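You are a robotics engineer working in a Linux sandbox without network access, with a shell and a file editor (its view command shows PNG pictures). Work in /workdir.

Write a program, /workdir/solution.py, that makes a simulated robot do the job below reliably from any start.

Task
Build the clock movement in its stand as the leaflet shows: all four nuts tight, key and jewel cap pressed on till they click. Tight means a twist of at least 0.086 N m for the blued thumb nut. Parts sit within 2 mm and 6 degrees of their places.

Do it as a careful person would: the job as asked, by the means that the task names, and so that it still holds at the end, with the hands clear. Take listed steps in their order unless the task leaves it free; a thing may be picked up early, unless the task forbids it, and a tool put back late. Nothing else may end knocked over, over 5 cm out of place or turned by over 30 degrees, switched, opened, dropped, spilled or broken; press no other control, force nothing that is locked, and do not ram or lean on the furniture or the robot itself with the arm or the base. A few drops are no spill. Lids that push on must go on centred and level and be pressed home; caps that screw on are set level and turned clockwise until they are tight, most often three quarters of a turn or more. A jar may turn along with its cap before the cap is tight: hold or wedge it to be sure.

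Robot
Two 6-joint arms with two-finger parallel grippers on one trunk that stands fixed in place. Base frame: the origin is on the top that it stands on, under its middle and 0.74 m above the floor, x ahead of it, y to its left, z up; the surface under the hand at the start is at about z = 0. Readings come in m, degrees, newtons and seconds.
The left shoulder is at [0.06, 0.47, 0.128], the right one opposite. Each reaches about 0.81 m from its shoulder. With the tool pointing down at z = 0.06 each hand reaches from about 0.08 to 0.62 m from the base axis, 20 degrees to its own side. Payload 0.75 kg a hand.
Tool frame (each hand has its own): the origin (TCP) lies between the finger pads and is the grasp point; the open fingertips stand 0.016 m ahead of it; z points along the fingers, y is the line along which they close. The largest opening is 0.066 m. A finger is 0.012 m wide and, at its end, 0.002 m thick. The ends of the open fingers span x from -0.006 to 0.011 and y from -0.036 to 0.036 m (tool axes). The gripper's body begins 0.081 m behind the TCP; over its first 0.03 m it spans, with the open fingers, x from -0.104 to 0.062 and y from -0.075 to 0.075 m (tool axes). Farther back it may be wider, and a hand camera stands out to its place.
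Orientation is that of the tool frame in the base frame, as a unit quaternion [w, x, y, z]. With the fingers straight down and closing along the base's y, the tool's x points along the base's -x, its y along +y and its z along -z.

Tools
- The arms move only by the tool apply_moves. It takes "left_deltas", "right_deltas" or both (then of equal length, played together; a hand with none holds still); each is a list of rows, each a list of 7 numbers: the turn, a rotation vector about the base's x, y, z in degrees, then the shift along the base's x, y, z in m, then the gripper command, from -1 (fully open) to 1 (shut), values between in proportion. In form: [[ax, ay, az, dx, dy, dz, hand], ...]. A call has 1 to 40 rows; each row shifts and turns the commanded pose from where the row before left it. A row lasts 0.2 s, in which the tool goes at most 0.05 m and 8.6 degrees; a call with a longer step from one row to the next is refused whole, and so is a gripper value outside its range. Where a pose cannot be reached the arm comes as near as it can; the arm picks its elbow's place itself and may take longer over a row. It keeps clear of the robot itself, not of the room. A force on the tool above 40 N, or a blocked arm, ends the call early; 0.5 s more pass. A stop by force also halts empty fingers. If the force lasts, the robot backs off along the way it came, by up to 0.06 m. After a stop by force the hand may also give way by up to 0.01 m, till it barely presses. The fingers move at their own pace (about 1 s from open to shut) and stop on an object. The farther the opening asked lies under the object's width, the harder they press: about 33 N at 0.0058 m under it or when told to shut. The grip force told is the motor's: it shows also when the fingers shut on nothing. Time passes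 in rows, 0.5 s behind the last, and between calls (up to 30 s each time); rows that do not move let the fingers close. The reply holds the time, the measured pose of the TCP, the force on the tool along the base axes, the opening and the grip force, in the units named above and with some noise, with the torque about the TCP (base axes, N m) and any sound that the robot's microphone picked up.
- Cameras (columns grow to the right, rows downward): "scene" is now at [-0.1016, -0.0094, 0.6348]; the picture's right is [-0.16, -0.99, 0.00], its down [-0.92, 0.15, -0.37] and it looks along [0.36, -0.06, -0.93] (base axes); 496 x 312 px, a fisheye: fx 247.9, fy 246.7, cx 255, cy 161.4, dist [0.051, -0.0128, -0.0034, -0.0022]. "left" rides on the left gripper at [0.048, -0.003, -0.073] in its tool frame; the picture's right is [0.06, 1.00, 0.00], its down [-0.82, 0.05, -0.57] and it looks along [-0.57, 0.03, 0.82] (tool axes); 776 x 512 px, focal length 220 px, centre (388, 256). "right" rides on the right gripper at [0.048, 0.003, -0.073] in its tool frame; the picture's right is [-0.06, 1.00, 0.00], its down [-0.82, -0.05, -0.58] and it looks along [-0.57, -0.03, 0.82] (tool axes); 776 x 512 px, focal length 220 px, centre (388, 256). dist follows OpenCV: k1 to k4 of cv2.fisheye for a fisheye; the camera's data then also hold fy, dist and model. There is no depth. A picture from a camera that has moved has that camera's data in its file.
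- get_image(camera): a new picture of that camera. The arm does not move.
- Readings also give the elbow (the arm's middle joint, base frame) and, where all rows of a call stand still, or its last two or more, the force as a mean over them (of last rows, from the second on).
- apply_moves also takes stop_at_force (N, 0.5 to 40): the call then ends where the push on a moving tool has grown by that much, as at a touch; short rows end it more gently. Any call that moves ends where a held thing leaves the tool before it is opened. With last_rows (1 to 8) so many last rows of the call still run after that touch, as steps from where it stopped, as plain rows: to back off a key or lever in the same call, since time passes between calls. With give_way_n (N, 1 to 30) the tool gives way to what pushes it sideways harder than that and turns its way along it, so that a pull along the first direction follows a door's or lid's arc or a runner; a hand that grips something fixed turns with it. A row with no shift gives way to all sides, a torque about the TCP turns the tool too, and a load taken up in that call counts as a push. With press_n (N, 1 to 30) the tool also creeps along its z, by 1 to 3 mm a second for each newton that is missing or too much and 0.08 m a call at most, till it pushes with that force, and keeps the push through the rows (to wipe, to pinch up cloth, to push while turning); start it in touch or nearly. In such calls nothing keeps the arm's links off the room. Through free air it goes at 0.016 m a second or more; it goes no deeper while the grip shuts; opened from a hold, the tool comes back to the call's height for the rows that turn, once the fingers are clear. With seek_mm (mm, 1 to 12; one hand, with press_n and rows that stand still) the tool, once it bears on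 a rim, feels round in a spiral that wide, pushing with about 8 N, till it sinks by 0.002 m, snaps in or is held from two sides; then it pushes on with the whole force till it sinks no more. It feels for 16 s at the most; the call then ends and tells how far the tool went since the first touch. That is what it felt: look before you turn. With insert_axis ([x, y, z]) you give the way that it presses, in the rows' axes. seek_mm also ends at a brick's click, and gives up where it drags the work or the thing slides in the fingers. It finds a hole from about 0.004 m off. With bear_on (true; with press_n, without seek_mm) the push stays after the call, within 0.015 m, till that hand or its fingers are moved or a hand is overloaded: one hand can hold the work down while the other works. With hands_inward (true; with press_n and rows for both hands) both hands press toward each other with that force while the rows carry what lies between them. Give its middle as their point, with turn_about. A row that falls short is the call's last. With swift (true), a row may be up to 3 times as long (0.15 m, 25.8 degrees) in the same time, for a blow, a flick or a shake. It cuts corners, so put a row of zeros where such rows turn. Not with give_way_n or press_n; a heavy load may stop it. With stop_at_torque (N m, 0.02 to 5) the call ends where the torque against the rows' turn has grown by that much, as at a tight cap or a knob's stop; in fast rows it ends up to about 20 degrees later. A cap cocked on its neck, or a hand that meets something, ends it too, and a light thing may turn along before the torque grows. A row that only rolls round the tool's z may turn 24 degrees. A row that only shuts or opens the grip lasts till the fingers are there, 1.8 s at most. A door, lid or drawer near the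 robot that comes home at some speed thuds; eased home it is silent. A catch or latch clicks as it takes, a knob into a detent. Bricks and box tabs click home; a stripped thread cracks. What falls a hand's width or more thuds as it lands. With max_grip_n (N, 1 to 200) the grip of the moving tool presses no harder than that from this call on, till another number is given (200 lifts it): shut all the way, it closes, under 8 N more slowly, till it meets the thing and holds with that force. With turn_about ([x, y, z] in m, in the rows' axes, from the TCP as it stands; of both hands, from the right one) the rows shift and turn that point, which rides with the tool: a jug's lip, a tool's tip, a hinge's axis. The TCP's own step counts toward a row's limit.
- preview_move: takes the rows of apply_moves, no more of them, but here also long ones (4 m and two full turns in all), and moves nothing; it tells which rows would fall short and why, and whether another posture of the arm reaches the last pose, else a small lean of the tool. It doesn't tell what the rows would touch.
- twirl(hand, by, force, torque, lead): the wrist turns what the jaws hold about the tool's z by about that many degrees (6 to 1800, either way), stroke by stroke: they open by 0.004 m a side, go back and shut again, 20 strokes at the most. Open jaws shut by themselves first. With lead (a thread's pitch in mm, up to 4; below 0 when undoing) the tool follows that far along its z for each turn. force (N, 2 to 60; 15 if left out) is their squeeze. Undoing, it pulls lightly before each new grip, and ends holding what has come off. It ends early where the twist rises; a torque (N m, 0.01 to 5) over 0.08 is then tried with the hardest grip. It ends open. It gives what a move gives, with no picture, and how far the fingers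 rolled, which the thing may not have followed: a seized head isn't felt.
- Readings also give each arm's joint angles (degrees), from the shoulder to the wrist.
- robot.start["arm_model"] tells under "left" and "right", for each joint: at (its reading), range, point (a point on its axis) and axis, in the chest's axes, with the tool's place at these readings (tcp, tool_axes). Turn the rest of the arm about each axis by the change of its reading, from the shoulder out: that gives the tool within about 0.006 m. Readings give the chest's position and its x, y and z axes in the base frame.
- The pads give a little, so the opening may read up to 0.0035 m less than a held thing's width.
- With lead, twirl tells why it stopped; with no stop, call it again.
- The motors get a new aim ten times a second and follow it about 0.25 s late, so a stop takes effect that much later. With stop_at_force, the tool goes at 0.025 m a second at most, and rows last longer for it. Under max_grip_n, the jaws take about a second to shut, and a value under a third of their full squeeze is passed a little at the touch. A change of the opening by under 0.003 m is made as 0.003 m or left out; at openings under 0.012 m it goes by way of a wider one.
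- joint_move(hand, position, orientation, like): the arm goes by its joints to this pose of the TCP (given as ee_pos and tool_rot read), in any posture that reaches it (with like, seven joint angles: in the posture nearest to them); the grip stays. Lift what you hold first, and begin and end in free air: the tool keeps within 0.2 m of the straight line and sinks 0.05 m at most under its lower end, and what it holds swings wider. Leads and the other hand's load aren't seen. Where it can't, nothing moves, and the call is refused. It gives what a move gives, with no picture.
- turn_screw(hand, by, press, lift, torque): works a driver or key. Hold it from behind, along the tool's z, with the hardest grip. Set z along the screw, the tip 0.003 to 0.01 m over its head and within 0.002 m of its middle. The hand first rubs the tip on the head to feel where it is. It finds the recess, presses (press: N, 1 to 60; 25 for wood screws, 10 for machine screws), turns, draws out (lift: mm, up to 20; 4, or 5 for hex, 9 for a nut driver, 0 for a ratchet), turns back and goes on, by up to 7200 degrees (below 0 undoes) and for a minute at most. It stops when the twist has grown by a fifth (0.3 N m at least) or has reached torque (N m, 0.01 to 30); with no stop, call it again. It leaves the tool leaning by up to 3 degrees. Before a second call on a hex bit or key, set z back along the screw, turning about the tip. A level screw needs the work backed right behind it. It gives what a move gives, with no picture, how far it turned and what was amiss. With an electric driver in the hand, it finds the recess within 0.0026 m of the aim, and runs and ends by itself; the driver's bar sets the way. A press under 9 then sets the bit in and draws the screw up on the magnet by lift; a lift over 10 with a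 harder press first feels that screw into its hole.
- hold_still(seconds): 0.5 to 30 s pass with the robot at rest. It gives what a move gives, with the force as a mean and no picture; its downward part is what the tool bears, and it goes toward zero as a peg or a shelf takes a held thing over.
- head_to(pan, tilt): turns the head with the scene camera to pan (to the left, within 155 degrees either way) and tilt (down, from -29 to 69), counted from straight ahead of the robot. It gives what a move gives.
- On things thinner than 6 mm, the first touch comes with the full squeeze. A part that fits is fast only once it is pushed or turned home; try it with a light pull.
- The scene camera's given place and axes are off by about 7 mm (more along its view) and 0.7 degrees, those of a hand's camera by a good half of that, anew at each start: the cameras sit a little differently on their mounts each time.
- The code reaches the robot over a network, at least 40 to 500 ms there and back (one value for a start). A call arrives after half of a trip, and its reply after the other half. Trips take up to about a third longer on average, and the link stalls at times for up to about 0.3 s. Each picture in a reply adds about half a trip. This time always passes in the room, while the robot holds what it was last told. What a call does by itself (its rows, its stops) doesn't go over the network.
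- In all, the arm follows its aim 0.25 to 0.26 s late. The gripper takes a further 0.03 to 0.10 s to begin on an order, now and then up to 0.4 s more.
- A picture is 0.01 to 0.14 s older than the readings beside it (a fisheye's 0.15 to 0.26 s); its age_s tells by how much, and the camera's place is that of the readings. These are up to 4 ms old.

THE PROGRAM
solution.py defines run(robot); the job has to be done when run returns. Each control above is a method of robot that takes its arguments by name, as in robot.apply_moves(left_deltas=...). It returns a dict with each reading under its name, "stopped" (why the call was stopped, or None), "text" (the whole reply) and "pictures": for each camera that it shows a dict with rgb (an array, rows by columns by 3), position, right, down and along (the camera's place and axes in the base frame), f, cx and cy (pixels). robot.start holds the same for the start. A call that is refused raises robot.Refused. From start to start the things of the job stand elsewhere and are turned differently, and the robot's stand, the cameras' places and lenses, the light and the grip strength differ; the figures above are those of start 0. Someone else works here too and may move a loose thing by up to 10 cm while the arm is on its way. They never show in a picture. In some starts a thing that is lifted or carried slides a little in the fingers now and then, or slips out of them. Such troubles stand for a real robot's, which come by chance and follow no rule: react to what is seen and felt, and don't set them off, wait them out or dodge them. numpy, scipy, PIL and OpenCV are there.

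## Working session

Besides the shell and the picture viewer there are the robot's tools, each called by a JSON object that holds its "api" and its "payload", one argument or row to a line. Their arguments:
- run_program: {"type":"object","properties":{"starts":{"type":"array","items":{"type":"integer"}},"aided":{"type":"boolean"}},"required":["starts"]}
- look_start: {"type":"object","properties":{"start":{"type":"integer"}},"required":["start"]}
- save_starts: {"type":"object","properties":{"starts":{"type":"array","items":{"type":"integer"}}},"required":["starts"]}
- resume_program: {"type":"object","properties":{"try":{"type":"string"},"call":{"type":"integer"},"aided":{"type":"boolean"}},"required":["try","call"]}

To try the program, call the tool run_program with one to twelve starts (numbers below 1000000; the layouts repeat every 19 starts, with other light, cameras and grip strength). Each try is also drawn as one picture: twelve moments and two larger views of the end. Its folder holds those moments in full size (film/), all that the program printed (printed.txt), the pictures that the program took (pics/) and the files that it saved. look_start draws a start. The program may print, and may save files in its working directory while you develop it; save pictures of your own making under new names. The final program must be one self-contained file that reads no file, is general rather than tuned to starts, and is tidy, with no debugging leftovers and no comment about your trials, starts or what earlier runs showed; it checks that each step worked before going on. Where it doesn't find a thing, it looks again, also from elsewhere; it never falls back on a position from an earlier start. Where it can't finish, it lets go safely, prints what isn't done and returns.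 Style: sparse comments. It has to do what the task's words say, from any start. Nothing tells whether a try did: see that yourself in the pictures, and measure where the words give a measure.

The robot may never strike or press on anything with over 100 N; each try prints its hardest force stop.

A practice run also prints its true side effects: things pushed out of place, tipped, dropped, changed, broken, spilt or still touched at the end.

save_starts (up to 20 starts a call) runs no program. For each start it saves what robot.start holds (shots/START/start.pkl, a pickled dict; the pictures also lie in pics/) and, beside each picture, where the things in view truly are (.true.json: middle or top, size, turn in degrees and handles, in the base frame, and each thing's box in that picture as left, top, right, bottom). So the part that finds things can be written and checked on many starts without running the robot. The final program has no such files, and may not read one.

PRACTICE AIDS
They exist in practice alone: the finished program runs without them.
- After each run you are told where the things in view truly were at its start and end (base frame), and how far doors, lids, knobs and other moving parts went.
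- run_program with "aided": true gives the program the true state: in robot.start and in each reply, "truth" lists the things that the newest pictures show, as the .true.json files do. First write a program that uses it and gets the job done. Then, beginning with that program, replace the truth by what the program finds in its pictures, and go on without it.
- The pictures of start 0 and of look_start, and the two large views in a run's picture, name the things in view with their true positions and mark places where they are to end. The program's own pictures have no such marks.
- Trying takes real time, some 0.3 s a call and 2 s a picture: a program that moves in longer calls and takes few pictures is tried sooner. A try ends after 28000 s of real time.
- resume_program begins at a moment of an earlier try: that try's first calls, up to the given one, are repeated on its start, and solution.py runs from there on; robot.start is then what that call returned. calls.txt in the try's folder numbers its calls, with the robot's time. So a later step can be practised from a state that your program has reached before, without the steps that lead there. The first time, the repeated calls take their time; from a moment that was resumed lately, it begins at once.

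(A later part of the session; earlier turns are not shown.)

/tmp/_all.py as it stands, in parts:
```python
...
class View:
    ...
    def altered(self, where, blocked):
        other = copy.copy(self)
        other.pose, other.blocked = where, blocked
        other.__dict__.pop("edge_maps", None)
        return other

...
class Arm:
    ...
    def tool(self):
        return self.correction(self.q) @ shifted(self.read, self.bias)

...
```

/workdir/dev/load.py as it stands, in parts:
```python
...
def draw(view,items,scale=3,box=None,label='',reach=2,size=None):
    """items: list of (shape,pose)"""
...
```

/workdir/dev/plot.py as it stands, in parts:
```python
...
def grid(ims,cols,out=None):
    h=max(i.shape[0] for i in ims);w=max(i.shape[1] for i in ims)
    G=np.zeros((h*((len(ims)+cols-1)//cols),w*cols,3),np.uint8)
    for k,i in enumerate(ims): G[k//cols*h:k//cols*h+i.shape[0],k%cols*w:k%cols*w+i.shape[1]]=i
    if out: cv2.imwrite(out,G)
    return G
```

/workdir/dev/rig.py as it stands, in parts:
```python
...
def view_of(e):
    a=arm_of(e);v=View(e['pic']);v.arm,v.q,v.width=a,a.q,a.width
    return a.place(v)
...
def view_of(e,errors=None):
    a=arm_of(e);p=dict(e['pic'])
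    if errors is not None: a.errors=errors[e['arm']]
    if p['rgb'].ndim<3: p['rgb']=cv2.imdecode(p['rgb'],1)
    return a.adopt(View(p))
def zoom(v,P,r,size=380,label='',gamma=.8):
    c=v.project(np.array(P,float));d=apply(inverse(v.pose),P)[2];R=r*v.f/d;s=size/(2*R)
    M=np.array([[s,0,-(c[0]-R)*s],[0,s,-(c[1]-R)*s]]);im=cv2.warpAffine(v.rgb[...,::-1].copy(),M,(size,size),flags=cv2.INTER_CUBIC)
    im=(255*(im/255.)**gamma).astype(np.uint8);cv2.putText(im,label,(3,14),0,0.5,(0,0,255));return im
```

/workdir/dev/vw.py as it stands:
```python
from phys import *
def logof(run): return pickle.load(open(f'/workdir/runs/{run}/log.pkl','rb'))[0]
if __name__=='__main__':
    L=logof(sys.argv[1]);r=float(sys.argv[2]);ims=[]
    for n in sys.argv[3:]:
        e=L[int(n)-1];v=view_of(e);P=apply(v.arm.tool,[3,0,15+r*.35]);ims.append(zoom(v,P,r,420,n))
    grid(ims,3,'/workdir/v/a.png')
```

{"api": "run_program", "payload": {
  "starts": [1,5,8,10,12,13],
  "aided": true
}}

```text
start 1: the program ran to its end; ended at 2833 s after 1896 calls; force stops 0; side effects: none; picture: runs/029_start1/film.png
truly, at the start (base frame, m): spring barrel middle [0.143, 0.023, 0.01], turned 80.0 degrees; large clock wheel middle [0.182, 0.303, 0.019], turned -154.0 degrees; medium clock wheel middle [0.467, 0.187, 0.019], turned 81.0 degrees; small clock wheel middle [0.124, 0.166, 0.019], turned -41.0 degrees; escape wheel middle [0.375, -0.016, 0.019], turned 2.0 degrees; pallet anchor middle [0.258, 0.151, 0.027], turned -67.0 degrees; brass pillar middle [0.335, -0.251, 0.027], turned 65.0 degrees; brass pillar middle [0.232, -0.23, 0.019], turned -151.0 degrees; brass pillar middle [0.467, -0.221, 0.019], turned -11.0 degrees; straight bridge middle [0.464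, 0.035, 0.02], turned -88.0 degrees; cross bridge middle [0.468, -0.062, 0.021], turned -88.0 degrees; ratchet wheel middle [0.459, 0.252, 0.004], turned -62.0 degrees; balance wheel middle [0.448, 0.369, 0.005], turned 115.0 degrees; blued thumb nut middle [0.366, 0.03, 0.006], turned -45.0 degrees; blued thumb nut middle [0.353, -0.17, 0.014], turned -145.0 degrees; blued thumb nut middle [0.074, -0.257, 0.006], turned -56.0 degrees
truly, at the end (base frame, m): spring barrel middle [0.29, 0.05, 0.034], turned 155.0 degrees; large clock wheel middle [0.29, 0.022, 0.043], turned -171.0 degrees; medium clock wheel middle [0.29, -0.002, 0.043], turned 52.0 degrees; small clock wheel middle [0.29, -0.024, 0.043], turned -33.0 degrees; escape wheel middle [0.29, -0.043, 0.043], turned -57.0 degrees; pallet anchor middle [0.29, -0.058, 0.043], turned -90.0 degrees; brass pillar middle [0.323, -0.014, 0.043], turned 81.0 degrees; brass pillar middle [0.257, -0.014, 0.043], turned -143.0 degrees; brass pillar middle [0.258, 0.05, 0.043], turned 28.0 degrees; straight bridge middle [0.29, 0.05, 0.064], turned -91.0 degrees; cross bridge middle [0.29, -0.02, 0.064], turned -90.0 degrees; ratchet wheel middle [0.29, 0.05, 0.071], turned -54.0 degrees; balance wheel middle [0.29, -0.062, 0.071], turned 16.0 degrees; blued thumb nut middle [0.257, 0.05, 0.072], turned 178.0 degrees; blued thumb nut middle [0.257, -0.013, 0.072], turned -134.0 degrees; blued thumb nut middle [0.323, -0.013, 0.072], turned -170.0 degrees
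Trying again: the escape wheel is not in the fingers.
Trying again: the plate was not seen.
The movement is built.
real 1478 s 217 pics

start 5: the program ran to its end; ended at 4041 s after 2326 calls; force stops 0; side effects: none; picture: runs/029_start5/film.png
truly, at the start (base frame, m): spring barrel middle [0.234, 0.115, 0.017], turned -15.0 degrees; large clock wheel middle [0.557, 0.204, 0.019], turned -58.0 degrees; medium clock wheel middle [0.377, 0.177, 0.027], turned 176.0 degrees; small clock wheel middle [0.158, -0.113, 0.019], turned -33.0 degrees; escape wheel middle [0.187, 0.226, 0.019], turned 158.0 degrees; pallet anchor middle [0.471, 0.264, 0.019], turned 131.0 degrees; brass pillar middle [0.486, -0.31, 0.019], turned -14.0 degrees; brass pillar middle [0.388, -0.277, 0.019], turned -150.0 degrees; brass pillar middle [0.453, -0.198, 0.027], turned 61.0 degrees; straight bridge middle [0.438, 0.011, 0.02], turned -91.0 degrees; cross bridge middle [0.436, -0.086, 0.021], turned -91.0 degrees; ratchet wheel middle [0.327, 0.291, 0.004], turned 65.0 degrees; balance wheel middle [0.272, 0.314, 0.005], turned -70.0 degrees; blued thumb nut middle [0.241, -0.28, 0.014], turned -155.0 degrees; blued thumb nut middle [0.413, -0.238, 0.006], turned 38.0 degrees; blued thumb nut middle [0.373, -0.179, 0.006], turned -10.0 degrees
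truly, at the end (base frame, m): spring barrel middle [0.29, 0.0, 0.034], turned 107.0 degrees; large clock wheel middle [0.29, -0.028, 0.043], turned -113.0 degrees; medium clock wheel middle [0.29, -0.053, 0.043], turned 146.0 degrees; small clock wheel middle [0.29, -0.074, 0.043], turned -53.0 degrees; brass pillar middle [0.323, -0.064, 0.043], turned 35.0 degrees; brass pillar middle [0.257, 0.0, 0.043], turned -121.0 degrees; brass pillar middle [0.257, -0.064, 0.043], turned 82.0 degrees; straight bridge middle [0.29, 0.0, 0.064], turned -91.0 degrees; cross bridge middle [0.289, -0.07, 0.064], turned -90.0 degrees; ratchet wheel middle [0.29, 0.0, 0.071], turned 82.0 degrees; balance wheel middle [0.29, -0.112, 0.071], turned 157.0 degrees; blued thumb nut middle [0.257, 0.0, 0.072], turned 179.0 degrees; blued thumb nut middle [0.257, -0.063, 0.072], turned 30.0 degrees; blued thumb nut middle [0.323, 0.0, 0.072], turned -52.0 degrees; blued thumb nut middle [0.323, -0.064, 0.072], turned 134.0 degrees; winding key middle [0.29, 0.0, 0.091], turned 90.0 degrees
The movement is built.
real 1938 s 285 pics

start 8: the program ran to its end; ended at 2573 s after 1892 calls; force stops 0; side effects: none; picture: runs/029_start8/film.png
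truly, at the start (base frame, m): spring barrel middle [0.497, 0.202, 0.01], turned -102.0 degrees; large clock wheel middle [0.15, -0.029, 0.019], turned 172.0 degrees; medium clock wheel middle [0.268, 0.061, 0.027], turned -139.0 degrees; small clock wheel middle [0.177, 0.059, 0.019], turned 24.0 degrees; escape wheel middle [0.45, 0.015, 0.019], turned -115.0 degrees; pallet anchor middle [0.156, 0.107, 0.019], turned 103.0 degrees; brass pillar middle [0.507, -0.324, 0.019], turned -15.0 degrees; brass pillar middle [0.404, -0.453, 0.019], turned -155.0 degrees; straight bridge middle [0.452, -0.075, 0.02], turned -96.0 degrees; cross bridge middle [0.441, -0.171, 0.021], turned -96.0 degrees; ratchet wheel middle [0.178, 0.261, 0.004], turned 138.0 degrees; balance wheel middle [0.155, -0.123, 0.005], turned 38.0 degrees; blued thumb nut middle [0.389, -0.298, 0.006], turned -31.0 degrees; blued thumb nut middle [0.264, -0.3, 0.014], turned 140.0 degrees; blued thumb nut middle [0.432, -0.349, 0.006], turned -128.0 degrees; winding key middle [0.422, 0.128, 0.013], turned 162.0 degrees
truly, at the end (base frame, m): spring barrel middle [0.29, -0.051, 0.034], turned -86.0 degrees; large clock wheel middle [0.29, -0.079, 0.043], turned 158.0 degrees; medium clock wheel middle [0.29, -0.103, 0.043], turned -121.0 degrees; small clock wheel middle [0.29, -0.125, 0.043], turned 7.0 degrees; brass pillar middle [0.257, -0.114, 0.043], turned 143.0 degrees; brass pillar middle [0.323, -0.114, 0.043], turned -51.0 degrees; straight bridge middle [0.29, -0.051, 0.064], turned -90.0 degrees; cross bridge middle [0.29, -0.121, 0.064], turned -90.0 degrees; ratchet wheel middle [0.29, -0.051, 0.071], turned 112.0 degrees; balance wheel middle [0.29, -0.163, 0.071], turned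 24.0 degrees; blued thumb nut middle [0.323, -0.114, 0.072], turned -36.0 degrees; blued thumb nut middle [0.257, -0.05, 0.072], turned -58.0 degrees; blued thumb nut middle [0.257, -0.114, 0.072], turned 107.0 degrees; blued thumb nut middle [0.323, -0.05, 0.072], turned -141.0 degrees; winding key middle [0.29, -0.05, 0.091], turned 90.0 degrees; jewel cap middle [0.29, -0.163, 0.081], turned 136.0 degrees
Trying again: the fingers did not get down beside the pallet anchor.
The movement is built.
real 1370 s 213 pics

start 10: the program ran to its end; ended at 2680 s after 1955 calls; force stops 0; side effects: none; picture: runs/029_start10/film.png
truly, at the start (base frame, m): spring barrel middle [0.221, 0.133, 0.017], turned 101.0 degrees; large clock wheel middle [0.295, 0.353, 0.019], turned -65.0 degrees; medium clock wheel middle [0.351, 0.249, 0.027], turned -23.0 degrees; small clock wheel middle [0.163, -0.037, 0.019], turned 72.0 degrees; escape wheel middle [0.47, 0.302, 0.019], turned -78.0 degrees; pallet anchor middle [0.084, 0.108, 0.019], turned -161.0 degrees; brass pillar middle [0.25, -0.282, 0.027], turned -60.0 degrees; brass pillar middle [0.167, -0.151, 0.019], turned 112.0 degrees; brass pillar middle [0.091, -0.266, 0.019], turned 143.0 degrees; brass pillar middle [0.186, -0.109, 0.019], turned -13.0 degrees; straight bridge middle [0.459, 0.06, 0.02], turned -96.0 degrees; cross bridge middle [0.45, -0.036, 0.021], turned -96.0 degrees; ratchet wheel middle [0.55, 0.328, 0.004], turned -35.0 degrees; balance wheel middle [0.49, 0.132, 0.005], turned 20.0 degrees; blued thumb nut middle [0.115, 0.025, 0.006], turned -172.0 degrees; blued thumb nut middle [0.286, -0.23, 0.014], turned -54.0 degrees
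truly, at the end (base frame, m): spring barrel middle [0.29, 0.05, 0.034], turned -124.0 degrees; large clock wheel middle [0.29, 0.022, 0.043], turned -102.0 degrees; medium clock wheel middle [0.29, -0.003, 0.043], turned -38.0 degrees; small clock wheel middle [0.29, -0.025, 0.043], turned 55.0 degrees; escape wheel middle [0.29, -0.044, 0.043], turned -109.0 degrees; pallet anchor middle [0.29, -0.058, 0.043], turned -89.0 degrees; brass pillar middle [0.257, 0.05, 0.043], turned -68.0 degrees; brass pillar middle [0.257, -0.014, 0.043], turned 88.0 degrees; brass pillar middle [0.323, -0.014, 0.043], turned 128.0 degrees; brass pillar middle [0.323, 0.05, 0.043], turned 51.0 degrees; straight bridge middle [0.29, 0.05, 0.064], turned -90.0 degrees; cross bridge middle [0.29, -0.021, 0.064], turned -90.0 degrees; ratchet wheel middle [0.29, 0.049, 0.071], turned -66.0 degrees; balance wheel middle [0.29, -0.063, 0.071], turned 6.0 degrees; blued thumb nut middle [0.257, 0.05, 0.072], turned -155.0 degrees; blued thumb nut middle [0.323, -0.014, 0.072], turned -63.0 degrees
Trying again: the straight bridge is not in the fingers.
The movement is built.
real 1429 s 204 pics

start 12: the program ran to its end; ended at 827 s after 503 calls; force stops 0; side effects: none; picture: runs/029_start12/film.png
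truly, at the start (base frame, m): spring barrel middle [0.099, 0.15, 0.01], turned -170.0 degrees; large clock wheel middle [0.438, 0.202, 0.019], turned 107.0 degrees; medium clock wheel middle [0.329, 0.234, 0.027], turned 66.0 degrees; small clock wheel middle [0.478, 0.298, 0.019], turned 81.0 degrees; escape wheel middle [0.355, 0.058, 0.019], turned -20.0 degrees; pallet anchor middle [0.294, 0.173, 0.027], turned -31.0 degrees; brass pillar middle [0.406, -0.34, 0.019], turned 61.0 degrees; brass pillar middle [0.337, -0.276, 0.019], turned 132.0 degrees; straight bridge middle [0.394, -0.003, 0.02], turned -89.0 degrees; cross bridge middle [0.397, -0.099, 0.021], turned -89.0 degrees; ratchet wheel middle [0.143, -0.035, 0.004], turned 169.0 degrees; balance wheel middle [0.059, 0.306, 0.005], turned 176.0 degrees; blued thumb nut middle [0.32, -0.135, 0.006], turned -105.0 degrees; winding key middle [0.12, 0.057, 0.005], turned 163.0 degrees; jewel cap middle [0.386, -0.224, 0.004], turned -20.0 degrees; pillar plate middle [0.24, -0.05, 0.053], turned -90.0 degrees
truly, at the end (base frame, m): spring barrel middle [0.24, 0.0, 0.034], turned -141.0 degrees; large clock wheel middle [0.24, -0.028, 0.043], turned 62.0 degrees; medium clock wheel middle [0.24, -0.052, 0.043], turned 36.0 degrees; small clock wheel middle [0.24, -0.074, 0.043], turned 9.0 degrees; escape wheel middle [0.239, -0.093, 0.043], turned 13.0 degrees; pallet anchor middle [0.044, -0.229, 0.008], turned -25.0 degrees; brass pillar middle [0.406, -0.34, 0.019], turned 61.0 degrees; brass pillar middle [0.154, -0.171, 0.019], turned 44.0 degrees; brass pillar middle [0.337, -0.276, 0.019], turned 132.0 degrees; brass pillar middle [0.051, -0.094, 0.019], turned 146.0 degrees; straight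 bridge middle [0.394, -0.003, 0.02], turned -89.0 degrees; cross bridge middle [0.397, -0.099, 0.021], turned -89.0 degrees; ratchet wheel middle [0.143, -0.035, 0.004], turned 169.0 degrees; balance wheel middle [0.059, 0.306, 0.005], turned 176.0 degrees; blued thumb nut middle [0.223, -0.345, 0.014], turned 54.0 degrees; blued thumb nut middle [0.32, -0.135, 0.006], turned -105.0 degrees
Trying again: the pallet anchor cannot be aimed at its pin.
Stopped: the way was not free. Not done: pallet anchor, pillar, pillar, pillar, pillar, cross bridge, straight bridge, thumb nut, thumb nut, thumb nut, thumb nut, balance wheel, ratchet wheel, jewel cap, winding key.
real 434 s 92 pics

start 13: the program ran to its end; ended at 1151 s after 619 calls; force stops 0; side effects: none; picture: runs/029_start13/film.png
truly, at the start (base frame, m): spring barrel middle [0.111, -0.111, 0.01], turned 47.0 degrees; large clock wheel middle [0.406, 0.189, 0.019], turned -143.0 degrees; medium clock wheel middle [0.051, 0.078, 0.019], turned -169.0 degrees; small clock wheel middle [0.306, 0.112, 0.027], turned -35.0 degrees; escape wheel middle [0.468, 0.298, 0.019], turned 13.0 degrees; pallet anchor middle [0.211, 0.22, 0.027], turned -39.0 degrees; brass pillar middle [0.318, -0.347, 0.019], turned 113.0 degrees; brass pillar middle [0.103, -0.189, 0.019], turned -177.0 degrees; brass pillar middle [0.108, -0.337, 0.019], turned -100.0 degrees; straight bridge middle [0.366, -0.014, 0.02], turned -92.0 degrees; cross bridge middle [0.363, -0.11, 0.021], turned -92.0 degrees; ratchet wheel middle [0.277, 0.204, 0.012], turned 105.0 degrees; balance wheel middle [0.4, 0.123, 0.005], turned -52.0 degrees; blued thumb nut middle [0.389, -0.196, 0.006], turned 55.0 degrees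; blued thumb nut middle [0.335, -0.236, 0.006], turned -153.0 degrees; blued thumb nut middle [0.046, -0.236, 0.006], turned 8.0 degrees
truly, at the end (base frame, m): spring barrel middle [0.14, -0.1, 0.01], turned 6.0 degrees; large clock wheel middle [0.406, 0.189, 0.019], turned -143.0 degrees; medium clock wheel middle [0.051, 0.078, 0.019], turned -169.0 degrees; small clock wheel middle [0.306, 0.112, 0.027], turned -35.0 degrees; pallet anchor middle [0.211, 0.22, 0.027], turned -39.0 degrees; brass pillar middle [0.116, -0.041, 0.005], turned 91.0 degrees; brass pillar middle [0.318, -0.347, 0.019], turned 113.0 degrees; brass pillar middle [0.103, -0.189, 0.019], turned -177.0 degrees; brass pillar middle [0.108, -0.337, 0.019], turned -100.0 degrees; straight bridge middle [0.366, -0.014, 0.02], turned -92.0 degrees; cross bridge middle [0.363, -0.11, 0.021], turned -92.0 degrees; ratchet wheel middle [0.277, 0.204, 0.012], turned 105.0 degrees; balance wheel middle [0.4, 0.123, 0.005], turned -52.0 degrees; blued thumb nut middle [0.389, -0.196, 0.006], turned 55.0 degrees; blued thumb nut middle [0.335, -0.236, 0.006], turned -153.0 degrees; blued thumb nut middle [0.046, -0.236, 0.006], turned 8.0 degrees
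Trying again: the spring barrel is not in the fingers.
Stopped: the spring barrel was not found. Not done: spring barrel, large wheel, medium wheel, small wheel, escape wheel, pallet anchor, pillar, pillar, pillar, pillar, cross bridge, straight bridge, thumb nut, thumb nut, thumb nut, thumb nut, balance wheel, ratchet wheel, jewel cap, winding key.
real 751 s 194 pics
```

```bash
cd /workdir; ls runs | tail -7; echo == 12; grep -v "peck\|lower\|stroke" runs/029_start12/notes.txt | sed -n '/pallet anchor at/,$p' | cut -c1-170 | head -40; echo == 13;  grep -v "peck\|lower\|stroke" runs/029_start13/notes.txt | cut -c1-330 | head -24
```

```text
028_start7
029_start1
029_start10
029_start12
029_start13
029_start5
029_start8
== 12
[397s 87p] pallet anchor at [298. 168.  29.] tilt 0 left 15 20 cost 3.8 direct
[401s 88p]    sight 0.75 [-0.   0.   0.3  0.6 -0.3 -0.7]
[403s 89p]    sight 0.73 [-0.   0.1  0.   0.3  0.  -0.4]
[405s 89p]    reach [ 0.  -0.3  0.2  0.   0.6 -0.4] 2.7
[408s 90p]    follow 0.096 0.73 [12.4 -1.8 34.8] [1.5 0.2 2.7] [0.31 0.46 0.46 0.45 0.73 0.69 0.55 0.43 0.6 ]
[412s 91p]    follow 0.045 0.79 [-0.9 -7.4 -1.7] [0.2 0.1 0.2] [0.71 0.71 0.79 0.77 0.76 0.76 0.78 0.71]
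[420s 92p]    follow 0.045 0.78 [ 0.9  0.1 10.5] [ 0.1 -0.2 -0. ] [0.49 0.78 0.73 0.62 0.63 0.57 0.78 0.79 0.67]
[426s 92p] PRINT Trying again: the pallet anchor cannot be aimed at its pin.
[429s 92p] PRINT Stopped: the way was not free. Not done: pallet anchor, pillar, pillar, pillar, pillar, cross bridge, straight bridge, thumb nut, thumb nut, thumb nut, t
[429s 92p] Traceback (most recent call last):
  File "/tmp/_all.py", line 2046, in install
    placed = self.bring(kind, seat)
  File "/tmp/_all.py", line 2073, in bring
    self.put_on(hold, seat)
    ~~~~~~~~~~~^^^^^^^^^^^^
  File "/tmp/_all.py", line 1875, in put_on
                               ~~~~~~~~~~~^^^^^^^^^^^^
  File "/tmp/_all.py", line 1847, in thread
    raise Mishap(f"the {hold.kind.name} cannot be aimed at its pin")
load.Mishap: the pallet anchor cannot be aimed at its pin

During handling of the above exception, another exception occurred:

Traceback (most recent call last):
  File "/tmp/_all.py", line 2257, in run
    job.build()
    ~~~~~~~~~^^
  File "/tmp/_all.py", line 2030, in build
    self.install(kind, seat)
    ~~~~~~~~~~~~^^^^^^^^^^^^
  File "/tmp/_all.py", line 2051, in install
    placed, lost = self.recover(kind, seat, placed)
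                   ~~~~~~~~~~~~^^^^^^^^^^^^^^^^^^^^
  File "/tmp/_all.py", line 2211, in recover
    self.put_aside(hold)
    ~~~~~~~~~~~~~~^^^^^^
  File "/tmp/_all.py", line 2237, in put_aside
    return self.set_down(hold, hold.plan.goal)
           ~~~~~~~~~~~~~^^^^^^^^^^^^^^^^^^^^^^
  File "/tmp/_all.py", line 1796, in set_down
== 13
[248s 59p] identify 45 19 [('cross bridge', array([ 362., -101.,   22.]), 0, np.float64(0.49))] -> [('cross bridge', array([ 363., -102.,   21.]), 0, np.float64(0.63))]
[256s 59p] spring barrel at [ 110. -111.   11.] tilt 1 right 105 0 cost 0.8 direct
[260s 60p]    sight 0.65 [-0.2 -0.   0.   0.6 -0.  -0.3]
[262s 61p]    sight 0.65 [-0.2 -0.1  0.   0.1 -0.1  0. ]
[264s 61p]    reach [-0.  -0.   0.3 -0.1  0.2  0.5] 0.4
[266s 62p]    follow 0 0.6 [-0.2  1.4  0. ] [-0.2 -0.   0.5] [0.6  0.62 0.61 0.61 0.63 0.62 0.62 0.63]
[268s 62p] PRINT Trying again: the spring barrel is not in the fingers.
[272s 64p]    inspect 0.09 0.64 [ 0.  -0.1 -0.  -0.  -0.  53.3] [0.09 0.08 0.08 0.07 0.07 0.07]
[275s 65p]    inspect 0.09 0.76 [-0.5  0.3  0.   0.   0.1 42.6] [0.09 0.09 0.08 0.08 0.07 0.07]
[277s 66p]    inspect 0.16 0.76 [ 0.3  0.  -0.  -0.3 -0.1 53.6] [0.16 0.15 0.15 0.14 0.14 0.12]
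[280s 67p]    inspect 0.12 0.76 [ 0.2  0.1  0.   0.1  0.  39.7] [0.12 0.1  0.1  0.09 0.08 0.06]
[305s 75p] identify 18 0 [('spring barrel', array([140., -98.,  12.]), 172, np.float64(0.39))] -> []
[311s 75p] identify 16 0 [] -> []
[441s 117p] identify 45 16 [('medium wheel', array([48., 77., 19.]), 0, np.float64(0.48)), ('spring barrel', array([140., -99.,  12.]), 178, np.float64(0.45)), ('cross bridge', array([ 362., -102.,   23.]), 0, np.float64(0.44)), ('pillar', array([116., -43.,   5.]), 88, np.float64(0.44))] -> [('medium wheel', array([49., 77., 20
[464s 117p] identify 32 0 [] -> []
[587s 156p] identify 48 18 [('spring barrel', array([139., -99.,  12.]), 178, np.float64(0.47)), ('pillar', array([115., -42.,   5.]), 90, np.float64(0.46))] -> [('pillar', array([115., -40.,   2.]), 91, np.float64(0.42))]
[608s 156p] identify 35 0 [] -> []
[717s 194p] identify 45 18 [('pillar', array([115., -40.,   4.]), 90, np.float64(0.45)), ('spring barrel', array([139., -99.,  11.]), 178, np.float64(0.44))] -> [('pillar', array([115., -40.,   1.]), 90, np.float64(0.46))]
[742s 194p] identify 34 0 [] -> []
[746s 194p] PRINT Stopped: the spring barrel was not found. Not done: spring barrel, large wheel, medium wheel, small wheel, escape wheel, pallet anchor, pillar, pillar, pillar, pillar, cross bridge, straight bridge, thumb nut, thumb nut, thumb nut, thumb nut, balance wheel, ratchet wheel, jewel cap, winding key.
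[746s 194p] Traceback (most recent call last):
  File "/tmp/_all.py", line 2257, in run
    job.build()
    ~~~~~~~~~^^
```

```bash
cd /workdir; python - <<'E'
import sys;sys.path.insert(0,'/workdir/dev')
from vw import *
ims=[]
L=logof('029_start13')
for n in (68,69,74,75,116,117):
    v=view_of(L[n-1]);ims.append(zoom(v,[138,-99,10],55,310,str(n)))
L=logof('029_start12')
K=ANCHOR
v=view_of(L[88]);ims.append(zoom(v,[298,168,29],40,310,'89'))
for n in (90,91,92):
    e=L[n-1];v=view_of(e);near=v.altered(v.arm.lens,v.blocked)
    for w in ('before','after')[n>90:]: ims.append(draw(near,[(K.shape,e[w])],size=310,label=str(n)+w))
grid(ims,4,'/workdir/v/a.png')
print([ (t['name'],t['centre'],t['tilt']) for t in logof('029_start13')[74]['truth'] if 'barrel' in t['name'] or 'pillar' in t['name']])
E
tail -22 runs/029_start12/calls.txt | cut -c1-170
```

```text
[('spring barrel', [0.14, -0.1, 0.01], 180), ('brass pillar', [0.116, -0.041, 0.005], 90), ('brass pillar', [0.318, -0.347, 0.019], 0), ('brass pillar', [0.103, -0.189, 0.019], 0), ('brass pillar', [0.108, -0.337, 0.019], 0)]
482 800.0 s apply_moves
483 801.1 s apply_moves
484 802.1 s apply_moves
485 803.1 s apply_moves
486 804.1 s apply_moves
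487 805.0 s apply_moves
488 805.9 s apply_moves
489 806.9 s apply_moves
490 807.8 s apply_moves
491 809.5 s apply_moves
492 810.8 s apply_moves
493 815.6 s apply_moves
494 816.9 s apply_moves
495 818.0 s apply_moves
496 819.3 s apply_moves
497 820.2 s apply_moves
498 821.3 s apply_moves
499 822.6 s apply_moves
500 823.5 s apply_moves
501 824.4 s apply_moves
502 825.4 s apply_moves
503 826.5 s apply_moves
```

View /workdir/v/a.png

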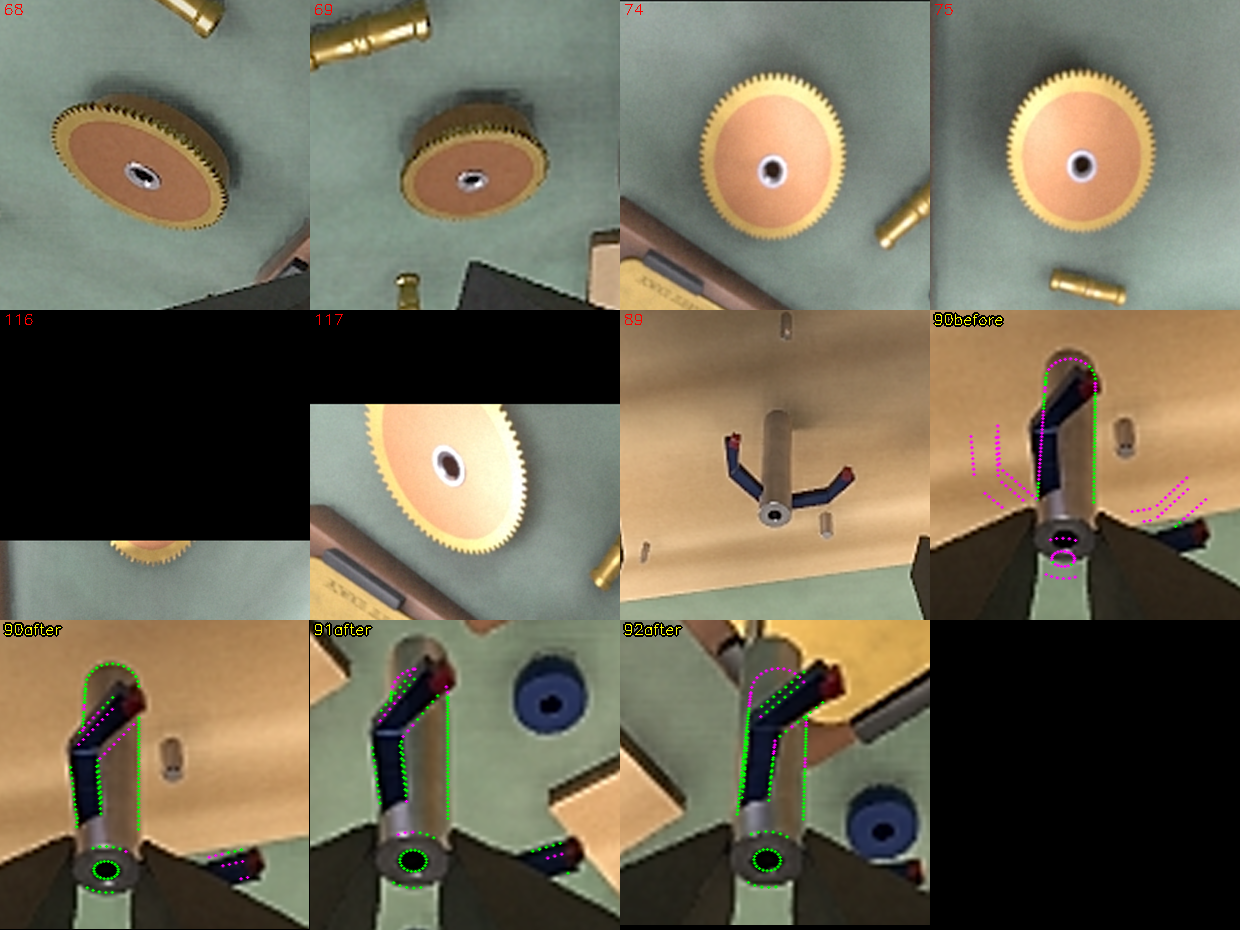

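```bash
cd /workdir; for r in runs/02[6789]_*; do echo "== $(basename $r)"; awk '/pallet anchor at/{f=1} /pillar at/{f=0} f' $r/notes.txt | grep "anchor at\|reach\|follow\|inspect\|square\|PRINT" | sed -E 's/^\[[0-9]+s //; s/ \[[0-9. ]+\]$//; s/ +/ /g' | cut -c1-110 | awk '!/follow 0 / || !seen++' | head -12; done 2>/dev/null
```

```text
== 026_start6
90p] pallet anchor at [454. 101. 19.] tilt 0 left 15 20 cost 1.2 direct
92p] reach [-0.3 -0.4 0.1 0.1 -0.2 1.4] -2.5
93p] follow 0.6 [ 0. 1.4 0.6 -3.8 0.6 2.8]
94p] follow 0.58 [-0.3 0. 0.3 0. 0.2 0. ]
95p] follow 0.59 [-0. -0. 0. -0. 0. 0.]
96p] inspect 0.32 0.72 [ 0.6 -0.7 -27.3 -0.1 -0.1 18.4]
97p] inspect 0.42 0.72 [ -0.2 0.9 -13.9 0. -0.2 13.4]
99p] reach [-0.2 -0. -0.1 0. -0.6 0.6] 0.4
100p] inspect 0.42 0.69 [ 0.3 1.1 -7.9 0. -0.3 14.1]
102p] reach [-0.3 0.1 0.1 -0.5 0.2 -0.2] -0.2
103p] inspect 0.28 0.67 [ 0.4 0.7 17.8 0.1 -0.1 8.4]
104p] inspect 0.44 0.7 [ 0.2 0.4 24.7 -0. -0.1 7.9]
== 026_start7
== 027_start11
89p] pallet anchor at [129. 259. 20.] tilt 0 left 75 20 cost 4.1 direct
91p] reach [ 0. 0.1 0.1 0.1 -0.3 -0. ] -0.1
92p] follow 0.045 0.9 [31. 0.5 84.6] [-1. 0.9 0.3]
93p] follow 0 0.78 [ 0. -0. -0.] [0. 0.1 0. ]
95p] PRINT Stopped: row 1 steps farther than a row can; nothing moved. Not done: pallet anchor, pillar, pillar
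== 027_start2
93p] pallet anchor at [221. 265. 28.] tilt 1 left 45 10 cost 2.8 direct
95p] reach [ 0.2 0.2 -0.1 0. 0. 0.8] -2.2
96p] follow 0 0.87 [-0.4 0.2 -0.2] [0.1 0.1 0. ]
99p] inspect 0.76 0.67 [ 0.4 0.1 -0.5 0.1 -0.1 0.2]
== 027_start6
89p] pallet anchor at [454. 102. 19.] tilt 0 left 0 10 cost 2.9 direct
91p] reach [-0. 0.3 -0.2 0.1 0.4 -0.3] -1.6
92p] follow 0 0.62 [-0.7 -0.4 0. ] [-0.4 -0.1 -0. ]
93p] follow 0.045 0.72 [ 4. 1.4 19.4] [-0.7 0.2 -0.5]
99p] inspect 0.74 0.7 [-0.1 0.2 -0.9 0.1 -0. 0.1]
== 027_start7
== 028_start11
105p] pallet anchor at [129. 260. 20.] tilt 0 left 225 -10 cost 4.1 direct
107p] reach [ 0.3 -0.1 0. 0.4 0.2 0.1] 0.8
108p] follow 0 0.59 [ 0.5 -0.6 0.4] [-0.1 0.2 0.2]
111p] inspect 0.87 0.68 [ 0.1 0.3 -1.5 0.1 -0.1 -0.1]
== 028_start14
91p] pallet anchor at [263. 342. 10.] tilt 75 left 30 -35 cost 6.6 ('RELAY', array([160., -35., 0.]), 0)
93p] reach [ 0.1 -0.1 -0.1 0.3 -0.3 0.5] -3.5
94p] follow 0 0.51 [ 0.1 -0.4 -0.6] [-0.1 -0.1 0. ]
95p] pallet anchor at [161. -33. 20.] tilt 0 right 180 10 cost 1.2 direct
97p] reach [ 0. 0. -0.1 0.1 -0. 0.3] -1.2
98p] follow 0.09 0.71 [ 1.7 2.5 10.2] [-3.6 0. 6.6]
103p] inspect 0.66 0.68 [-0.1 -0.2 -7.6 0. -0.2 -0. ]
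105p] reach [-0.1 0.2 -0.1 0.1 0.2 -0.2] -1.1
106p] inspect 0.78 0.68 [ 0.1 0.1 -4.5 0.1 0.1 0.4]
108p] reach [-0.3 0.2 -0.5 -0.3 -0.6 0.5] -0.8
109p] inspect 0.73 0.68 [ 0.2 -0.2 -1. -0. 0.1 -0.6]
== 028_start3
90p] pallet anchor at [457. 325. 22.] tilt 0 left 30 10 cost 2.7 direct
92p] reach [-0.1 -0. -0. -0.5 -0.6 0.3] -1.0
93p] follow 0 0.66 [-0.2 0. -2.2] [-0.3 -0.1 -0.1]
96p] inspect 0.74 0.7 [ 0. 0.4 3.5 0.1 -0.1 -0.5]
98p] reach [-0. 0.1 -0.3 0.5 -0.1 -0.1] -2.2
99p] inspect 0.7 0.69 [ -0.2 0. -10.2 0. -0. 0.2]
101p] reach [-0.2 -0. -0.1 -0.2 -0.5 -0.4] -3.5
102p] inspect 0.79 0.68 [ 0.1 -0.2 6.3 0.1 0. 0.2]
104p] reach [ 0. 0. 0.1 -0.4 0.5 -0.4] -4.0
105p] inspect 0.64 0.69 [-0.6 -0.3 0.3 0. 0.1 0.3]
== 028_start4
127p] pallet anchor at [171. 95. 20.] tilt 1 right 165 20 cost 1.3 direct
129p] reach [-0. -0. 0.1 -0.1 -0.2 -0.6] 0.2
130p] follow 0 0.86 [-0.1 -0.4 0. ] [-0.2 -0. -0.1]
133p] inspect 0.66 0.67 [-0.2 0.1 4.8 0.1 -0.1 -0.2]
135p] reach [-0.1 0.2 0.1 -0.7 0.2 1. ] -2.7
136p] inspect 0.75 0.67 [0. 0.2 2.6 0.2 0. 0.6]
138p] reach [-0.3 -0.1 0.1 -0.1 0.1 -0.2] -0.9
139p] inspect 0.71 0.67 [-0.3 0. 2.8 0. -0.1 0.2]
141p] reach [ 0.2 -0.1 0.2 -0.6 0.2 0.4] 0.4
142p] inspect 0.72 0.67 [-0.1 0.3 4.6 0.1 -0.1 0.7]
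144p] reach [-0. 0.1 -0.2 0.2 -0.2 -0.6] 0.3
145p] inspect 0.63 0.66 [0.2 0.3 7.2 0.2 0.1 1. ]
== 028_start6
96p] pallet anchor at [454. 101. 18.] tilt 0 left 0 10 cost 3.0 direct
98p] reach [ 0.3 -0.1 0.2 -0.1 -0.3 -0.1] 0.5
99p] follow 0 0.61 [ 0.3 -0.5 0.4] [-0.2 1.2 0. ]
102p] inspect 0.7 0.66 [-0. -0.1 0.9 0.1 -0.1 -0. ]
== 028_start7
91p] pallet anchor at [381. 261. 18.] tilt 0 left 15 32 cost 8.4 direct
93p] reach [ 0.1 0.1 0.1 -0.3 0.7 -0.2] 3.6
94p] follow 0.045 0.3 [ -1.8 -16.8 -4.6] [0.1 0.5 0.2]
95p] follow 0.045 0.35 [-1.2 -7.8 -3.4] [0.1 0.4 0.1]
96p] follow 0.045 0.34 [-0.9 -2.8 -1.7] [0. 0.1 0.1]
97p] follow 0 0.27 [0.1 0.6 0.4] [-0. 0.1 -0. ]
100p] follow 0.045 0.33 [-0.1 -6.7 -1.2] [0.3 0.1 0.2]
102p] follow 0.09 0.39 [-1. 1.2 14.1] [-3.3 1. 4.5]
103p] follow 0.045 0.44 [-0.3 -3.9 -2.2] [0. 0.3 0.1]
107p] follow 0.045 0.38 [0.2 3.7 2.3] [-0.1 -0.1 -0.1]
108p] follow 0.045 0.41 [ 0.1 -2.7 -0.4] [0.1 0. 0. ]
110p] PRINT Trying again: the pallet anchor did not go on its pin.
== 029_start1
101p] pallet anchor at [261. 146. 27.] tilt 0 left 45 10 cost 2.5 direct
103p] reach [ 0. -0.1 0.1 0. 0.4 -0.5] 0.1
104p] follow 0 0.85 [ 0.3 -0.7 0.1] [-0.2 -0.1 -0.1]
107p] inspect 0.71 0.67 [ 0.1 0.1 0.6 0. -0.1 0. ]
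109p] inspect 0.68 0.7 [ 0.6 0.1 -1. 0. -0.2 -0.1]
== 029_start10
89p] pallet anchor at [ 80. 104. 20.] tilt 0 right 210 10 cost 2.1 direct
91p] reach [-0. 0.1 -0.2 -0.2 0.1 0.5] 1.2
92p] follow 0.045 0.85 [-1.3 -1.8 -5.2] [-0.9 0. -0.5]
93p] follow 0 0.83 [0. 0. 0.2] [-0. 0. -0.]
95p] inspect 0.79 0.67 [ 0. 0. 0.5 0. -0.1 0.4]
97p] inspect 0.68 0.68 [-0.1 0.3 1. 0. -0.1 -0. ]
== 029_start12
87p] pallet anchor at [298. 168. 29.] tilt 0 left 15 20 cost 3.8 direct
89p] reach [ 0. -0.3 0.2 0. 0.6 -0.4] 2.7
90p] follow 0.096 0.73 [12.4 -1.8 34.8] [1.5 0.2 2.7]
91p] follow 0.045 0.79 [-0.9 -7.4 -1.7] [0.2 0.1 0.2]
92p] follow 0.045 0.78 [ 0.9 0.1 10.5] [ 0.1 -0.2 -0. ]
92p] PRINT Trying again: the pallet anchor cannot be aimed at its pin.
92p] PRINT Stopped: the way was not free. Not done: pallet anchor, pillar, pillar, pillar, pillar, cross bridg
== 029_start13
== 029_start5
127p] pallet anchor at [467. 265. 18.] tilt 1 left 255 10 cost 0.1 ('RELAY', array([159., -12., 0.]), 0)
129p] reach [-0.1 0.1 0.1 0.6 0.2 0.6] -0.2
130p] follow 0.045 0.72 [-0.9 -0.8 -8.2] [-0.2 -0.1 0. ]
131p] follow 0 0.8 [-0.1 -0.1 -0.1] [-0. 0. 0.1]
131p] pallet anchor at [159. -13. 20.] tilt 0 right 165 10 cost 0.8 direct
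133p] reach [-0.2 -0. 0.2 -0.4 -0.3 -0.2] 1.8
137p] inspect 0.6 0.68 [-0.6 0.1 10.2 0.1 -0.1 -0.2]
139p] inspect 0.62 0.68 [-0.6 0.2 10.1 0.1 -0.1 -0.6]
139p] square 10.1 0.0 [ 0.1 -0. 0.2 0.1 0. 2.5] [-0. 0. 0.2 0.2 -0.3 2.6] 29.4
141p] inspect 0.68 0.68 [-0.7 0.3 2.8 -0.1 0.1 -0.7]
== 029_start8
89p] pallet anchor at [155. 111. 20.] tilt 0 right 15 10 cost 3.2 direct
91p] reach [ 0.3 0.2 0.4 -7.8 2.1 -0.1] -3.0
91p] PRINT Trying again: the fingers did not get down beside the pallet anchor.
99p] pallet anchor at [167. 88. 10.] tilt 73 right 180 32 cost 3.6 direct
101p] reach [-0. -0.1 0. -0.3 0.4 0.7] 0.1
102p] follow 0.045 0.51 [ 0. 6. -0.1] [0.2 0. 0.1]
103p] follow 0 0.71 [-0.1 0.1 0.3] [ 0.1 -0.1 0.1]
105p] follow 0.045 0.74 [ 0. -2.6 0.1] [-0.4 0.1 -0.3]
107p] inspect 0.63 0.66 [ -0.5 0.4 -16.7 0.1 -0. 2.5]
109p] reach [-0.2 -0. 0.2 -0. -0.3 0.2] 0.4
110p] inspect 0.81 0.67 [-0.4 0.1 9.3 0.1 0.1 -0.2]
112p] inspect 0.72 0.68 [-0.2 0.3 9.1 0.1 0.1 -0.4]
```

```bash
cd /workdir; awk '/get_image/{n++} n>=91 && n<=92 {print n, $0}' runs/029_start8/calls.txt | head -60 | awk '{printf "%s:%s(%s) ", $1,$2,$3} END{print ""}'; python - <<'E'
import sys;sys.path.insert(0,'/workdir/dev')
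from vw import *
L=logof('029_start8');ims=[]
for n in (90,91,92):
    e=L[n-1];v=view_of(e);print(n,e['arm'],v.q.round(),v.arm.tool[:3,3].round(),{k:s['read'][:3,3].round() for k,s in e['state'].items()},[(t['centre'],t['tilt']) for t in e['truth'] if 'anchor' in t['name']])
    ims.append(draw(v,[(PLATE,e['plate'])],scale=.83,box=(0,0,776,400),label=str(n)))
grid(ims[:2],2,'/workdir/v/a.png')
E
grep -n "" runs/029_start1/notes.txt | sed -n '/escape wheel at/,/pallet anchor at/p' | grep -v "peck\|lower" | cut -c1-150; grep -n "not seen" -B6 runs/029_start1/notes.txt | cut -c1-150 | tail -8
```

```text
91:460(697.5) 91:461(699.2) 91:462(700.2) 92:463(700.2) 92:464(701.7) 92:465(703.3) 92:466(704.7) 92:467(705.9) 92:468(707.0) 92:469(708.0) 92:470(709.0) 92:471(710.0) 92:472(711.0) 92:473(712.0) 92:474(713.0) 92:475(713.9) 92:476(714.9) 92:477(715.9) 92:478(716.9) 92:479(718.7) 92:480(720.7) 92:481(721.9) 92:482(723.0) 92:483(727.7) 92:484(728.9) 92:485(732.5) 92:486(733.5) 
90 right [ 79.  46.  45.   6.  80. -38.] [158. 109.  98.] {'right': array([156., 110.,  96.]), 'left': array([288., 344., 229.])} [([0.156, 0.107, 0.019], 0)]
91 right [ 78.  49.  45.   6.  78. -38.] [159. 112.  65.] {'right': array([157., 113.,  64.]), 'left': array([288., 344., 229.])} [([0.156, 0.107, 0.019], 0)]
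92 left [ 74. -17. 130. -17.  53.  44.] [187. 195. 133.] {'right': array([ 290., -342.,  228.]), 'left': array([187., 195., 133.])} [([0.167, 0.088, 0.005], 73)]
95:[335s 81p] escape wheel at [376. -17.  19.] tilt 0 right 60 10 cost 1.7 direct
96:[338s 82p]    sight 0.74 [ 0.   0.  -0.  -0.5  0.2  0. ]
97:[340s 83p]    sight 0.67 [ 0.1 -0.  -0.  -0.1 -0.3  0.9]
98:[341s 83p]    reach [-0.1 -0.2 -0.2  0.6 -0.4 -0.6] 0.7
99:[345s 84p]    follow 0 0.64 [ 0.1  0.3 -0.1] [-0.  -0.   0.1] [0.64 0.7  0.7  0.64 0.7  0.7  0.65 0.63]
100:[346s 84p] PRINT Trying again: the escape wheel is not in the fingers.
101:[351s 86p]    inspect 0.19 0.56 [-0.1  0.1 -0.   0.   0.1  4. ] [0.19 0.13 0.12 0.07 0.07 0.07]
102:[352s 87p]    inspect 0.18 0.64 [-0.1 -0.2  0.  -0.  -0.  20.1] [0.18 0.17 0.15 0.15 0.15 0.13]
103:[355s 88p]    inspect 0.25 0.63 [-0.4 -0.7  0.1 -0.1  0.1 28.1] [0.25 0.23 0.21 0.2  0.19 0.19]
104:[358s 89p]    inspect 0.14 0.64 [ 0.6  0.4  0.   0.  -0.1  4.8] [0.14 0.13 0.11 0.11 0.1  0.07]
105:[372s 95p] identify 13 1 [] -> []
106:[372s 95p] escape wheel at [377. -19.  19.] tilt 0 right 120 0 cost 2.2 direct
107:[376s 96p]    sight 0.73 [-0.  -0.   0.  -0.2  0.3 -0.4]
108:[378s 97p]    sight 0.69 [ 0.   0.  -0.   0.1  0.   0.2]
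109:[381s 97p]    reach [ 0.   0.  -0.1  0.  -0.4  1.4] -0.2
110:[384s 98p]    follow 0 0.62 [ 0.2 -0.3  0. ] [-0.   0.  -0.1] [0.62 0.62 0.61 0.62 0.58 0.62 0.62 0.62]
111:[388s 99p]    follow 0 0.59 [-0.2  0.2 -0. ] [ 0.  -0.   0.1] [0.59 0.6  0.62 0.61 0.57 0.6  0.62 0.6 ]
112:[393s 100p]    follow 0 0.65 [-0.2 -0.3 -0. ] [-0.  -0.  -0.1] [0.65 0.62 0.63 0.66 0.63 0.66 0.62 0.63]
130:[414s 101p]    inspect 0.63 0.58 [ 0.1 -0.1  0.  -0.  -0.1 -0.2] [0.63 0.58 0.36 0.26 0.25 0.24]
131:[415s 101p] pallet anchor at [261. 146.  27.] tilt 0 left 45 10 cost 2.5 direct
480-[1389s 198p]    sight 0.63 [ 0.6  0.1  0.2  0.7 -0.1 -0.6]
481-[1390s 199p]    sight 0.61 [-0.8 -0.7 -0.   0.1 -0.1  0. ]
482-[1392s 199p]    reach [0.1 0.1 0.1 0.3 0.2 0.3] -1.2
483-[1395s 200p]    follow 0.06 0.48 [-1.6 -8.6 -0.4] [ 0.5  0.3 -1.5] [0.31 0.43 0.43 0.34 0.35 0.47 0.47 0.48 0.37]
484-[1400s 201p]    follow 0 0.62 [0.1 0.3 0.1] [ 0.3  0.  -0.6] [0.62 0.62 0.62 0.62 0.63 0.62 0.63 0.63]
485-[1402s 202p]    follow 0 0.63 [ 0.2 -0.2  0.2] [-0.  -0.1  0. ] [0.63 0.63 0.63 0.63 0.64 0.63 0.65 0.66]
486:[1402s 202p] PRINT Trying again: the plate was not seen.
```

View /workdir/v/a.png

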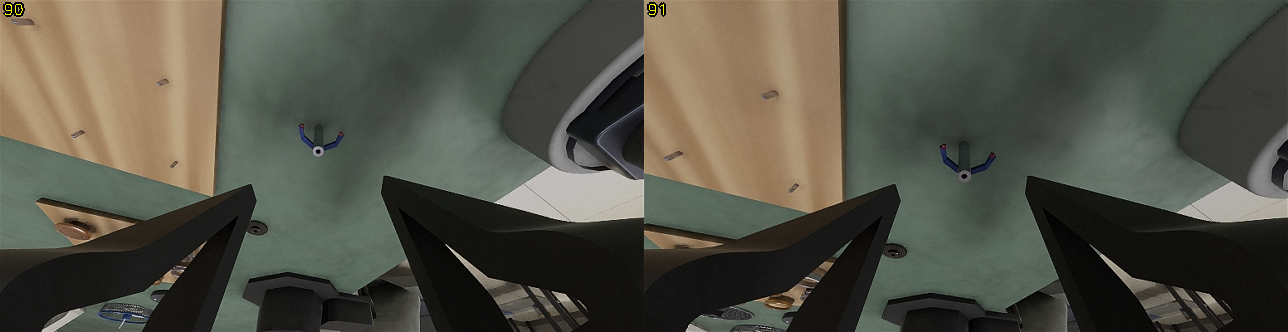

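```bash
cd /workdir; cp solution.py dev/stub_full.py; cat > solution.py <<'E'
import sys;sys.path.insert(0,'/workdir/dev')
from phys import *
def run(robot):
    r=robot.apply_moves(right_deltas=[[0,0,0,0,0,0,0.3]]);print(r['right_ee_pos'],r['right_joint angles'],r['right_elbow'])
    for d in ([0,0,-0.016],[-0.02,0,-0.016],[-0.05,0,0],[0,0.06,0]):
        p=robot.preview_move(right_deltas=[[0,0,0,*d,0.3]]);print(d,{k:v for k,v in p.items() if k!='pictures'})
    for i in range(6):
        r=robot.apply_moves(right_deltas=[[0,0,0,0,0,-0.003,0.3],[0,0,0,0,0,0,0.3]]);print(r['right_ee_pos'],r['right_joint angles'],r['stopped'],[l for l in r['text'].split('\n') if not l.startswith(('left','right','chest','head','time'))])
E
```

```text
(no output)
```

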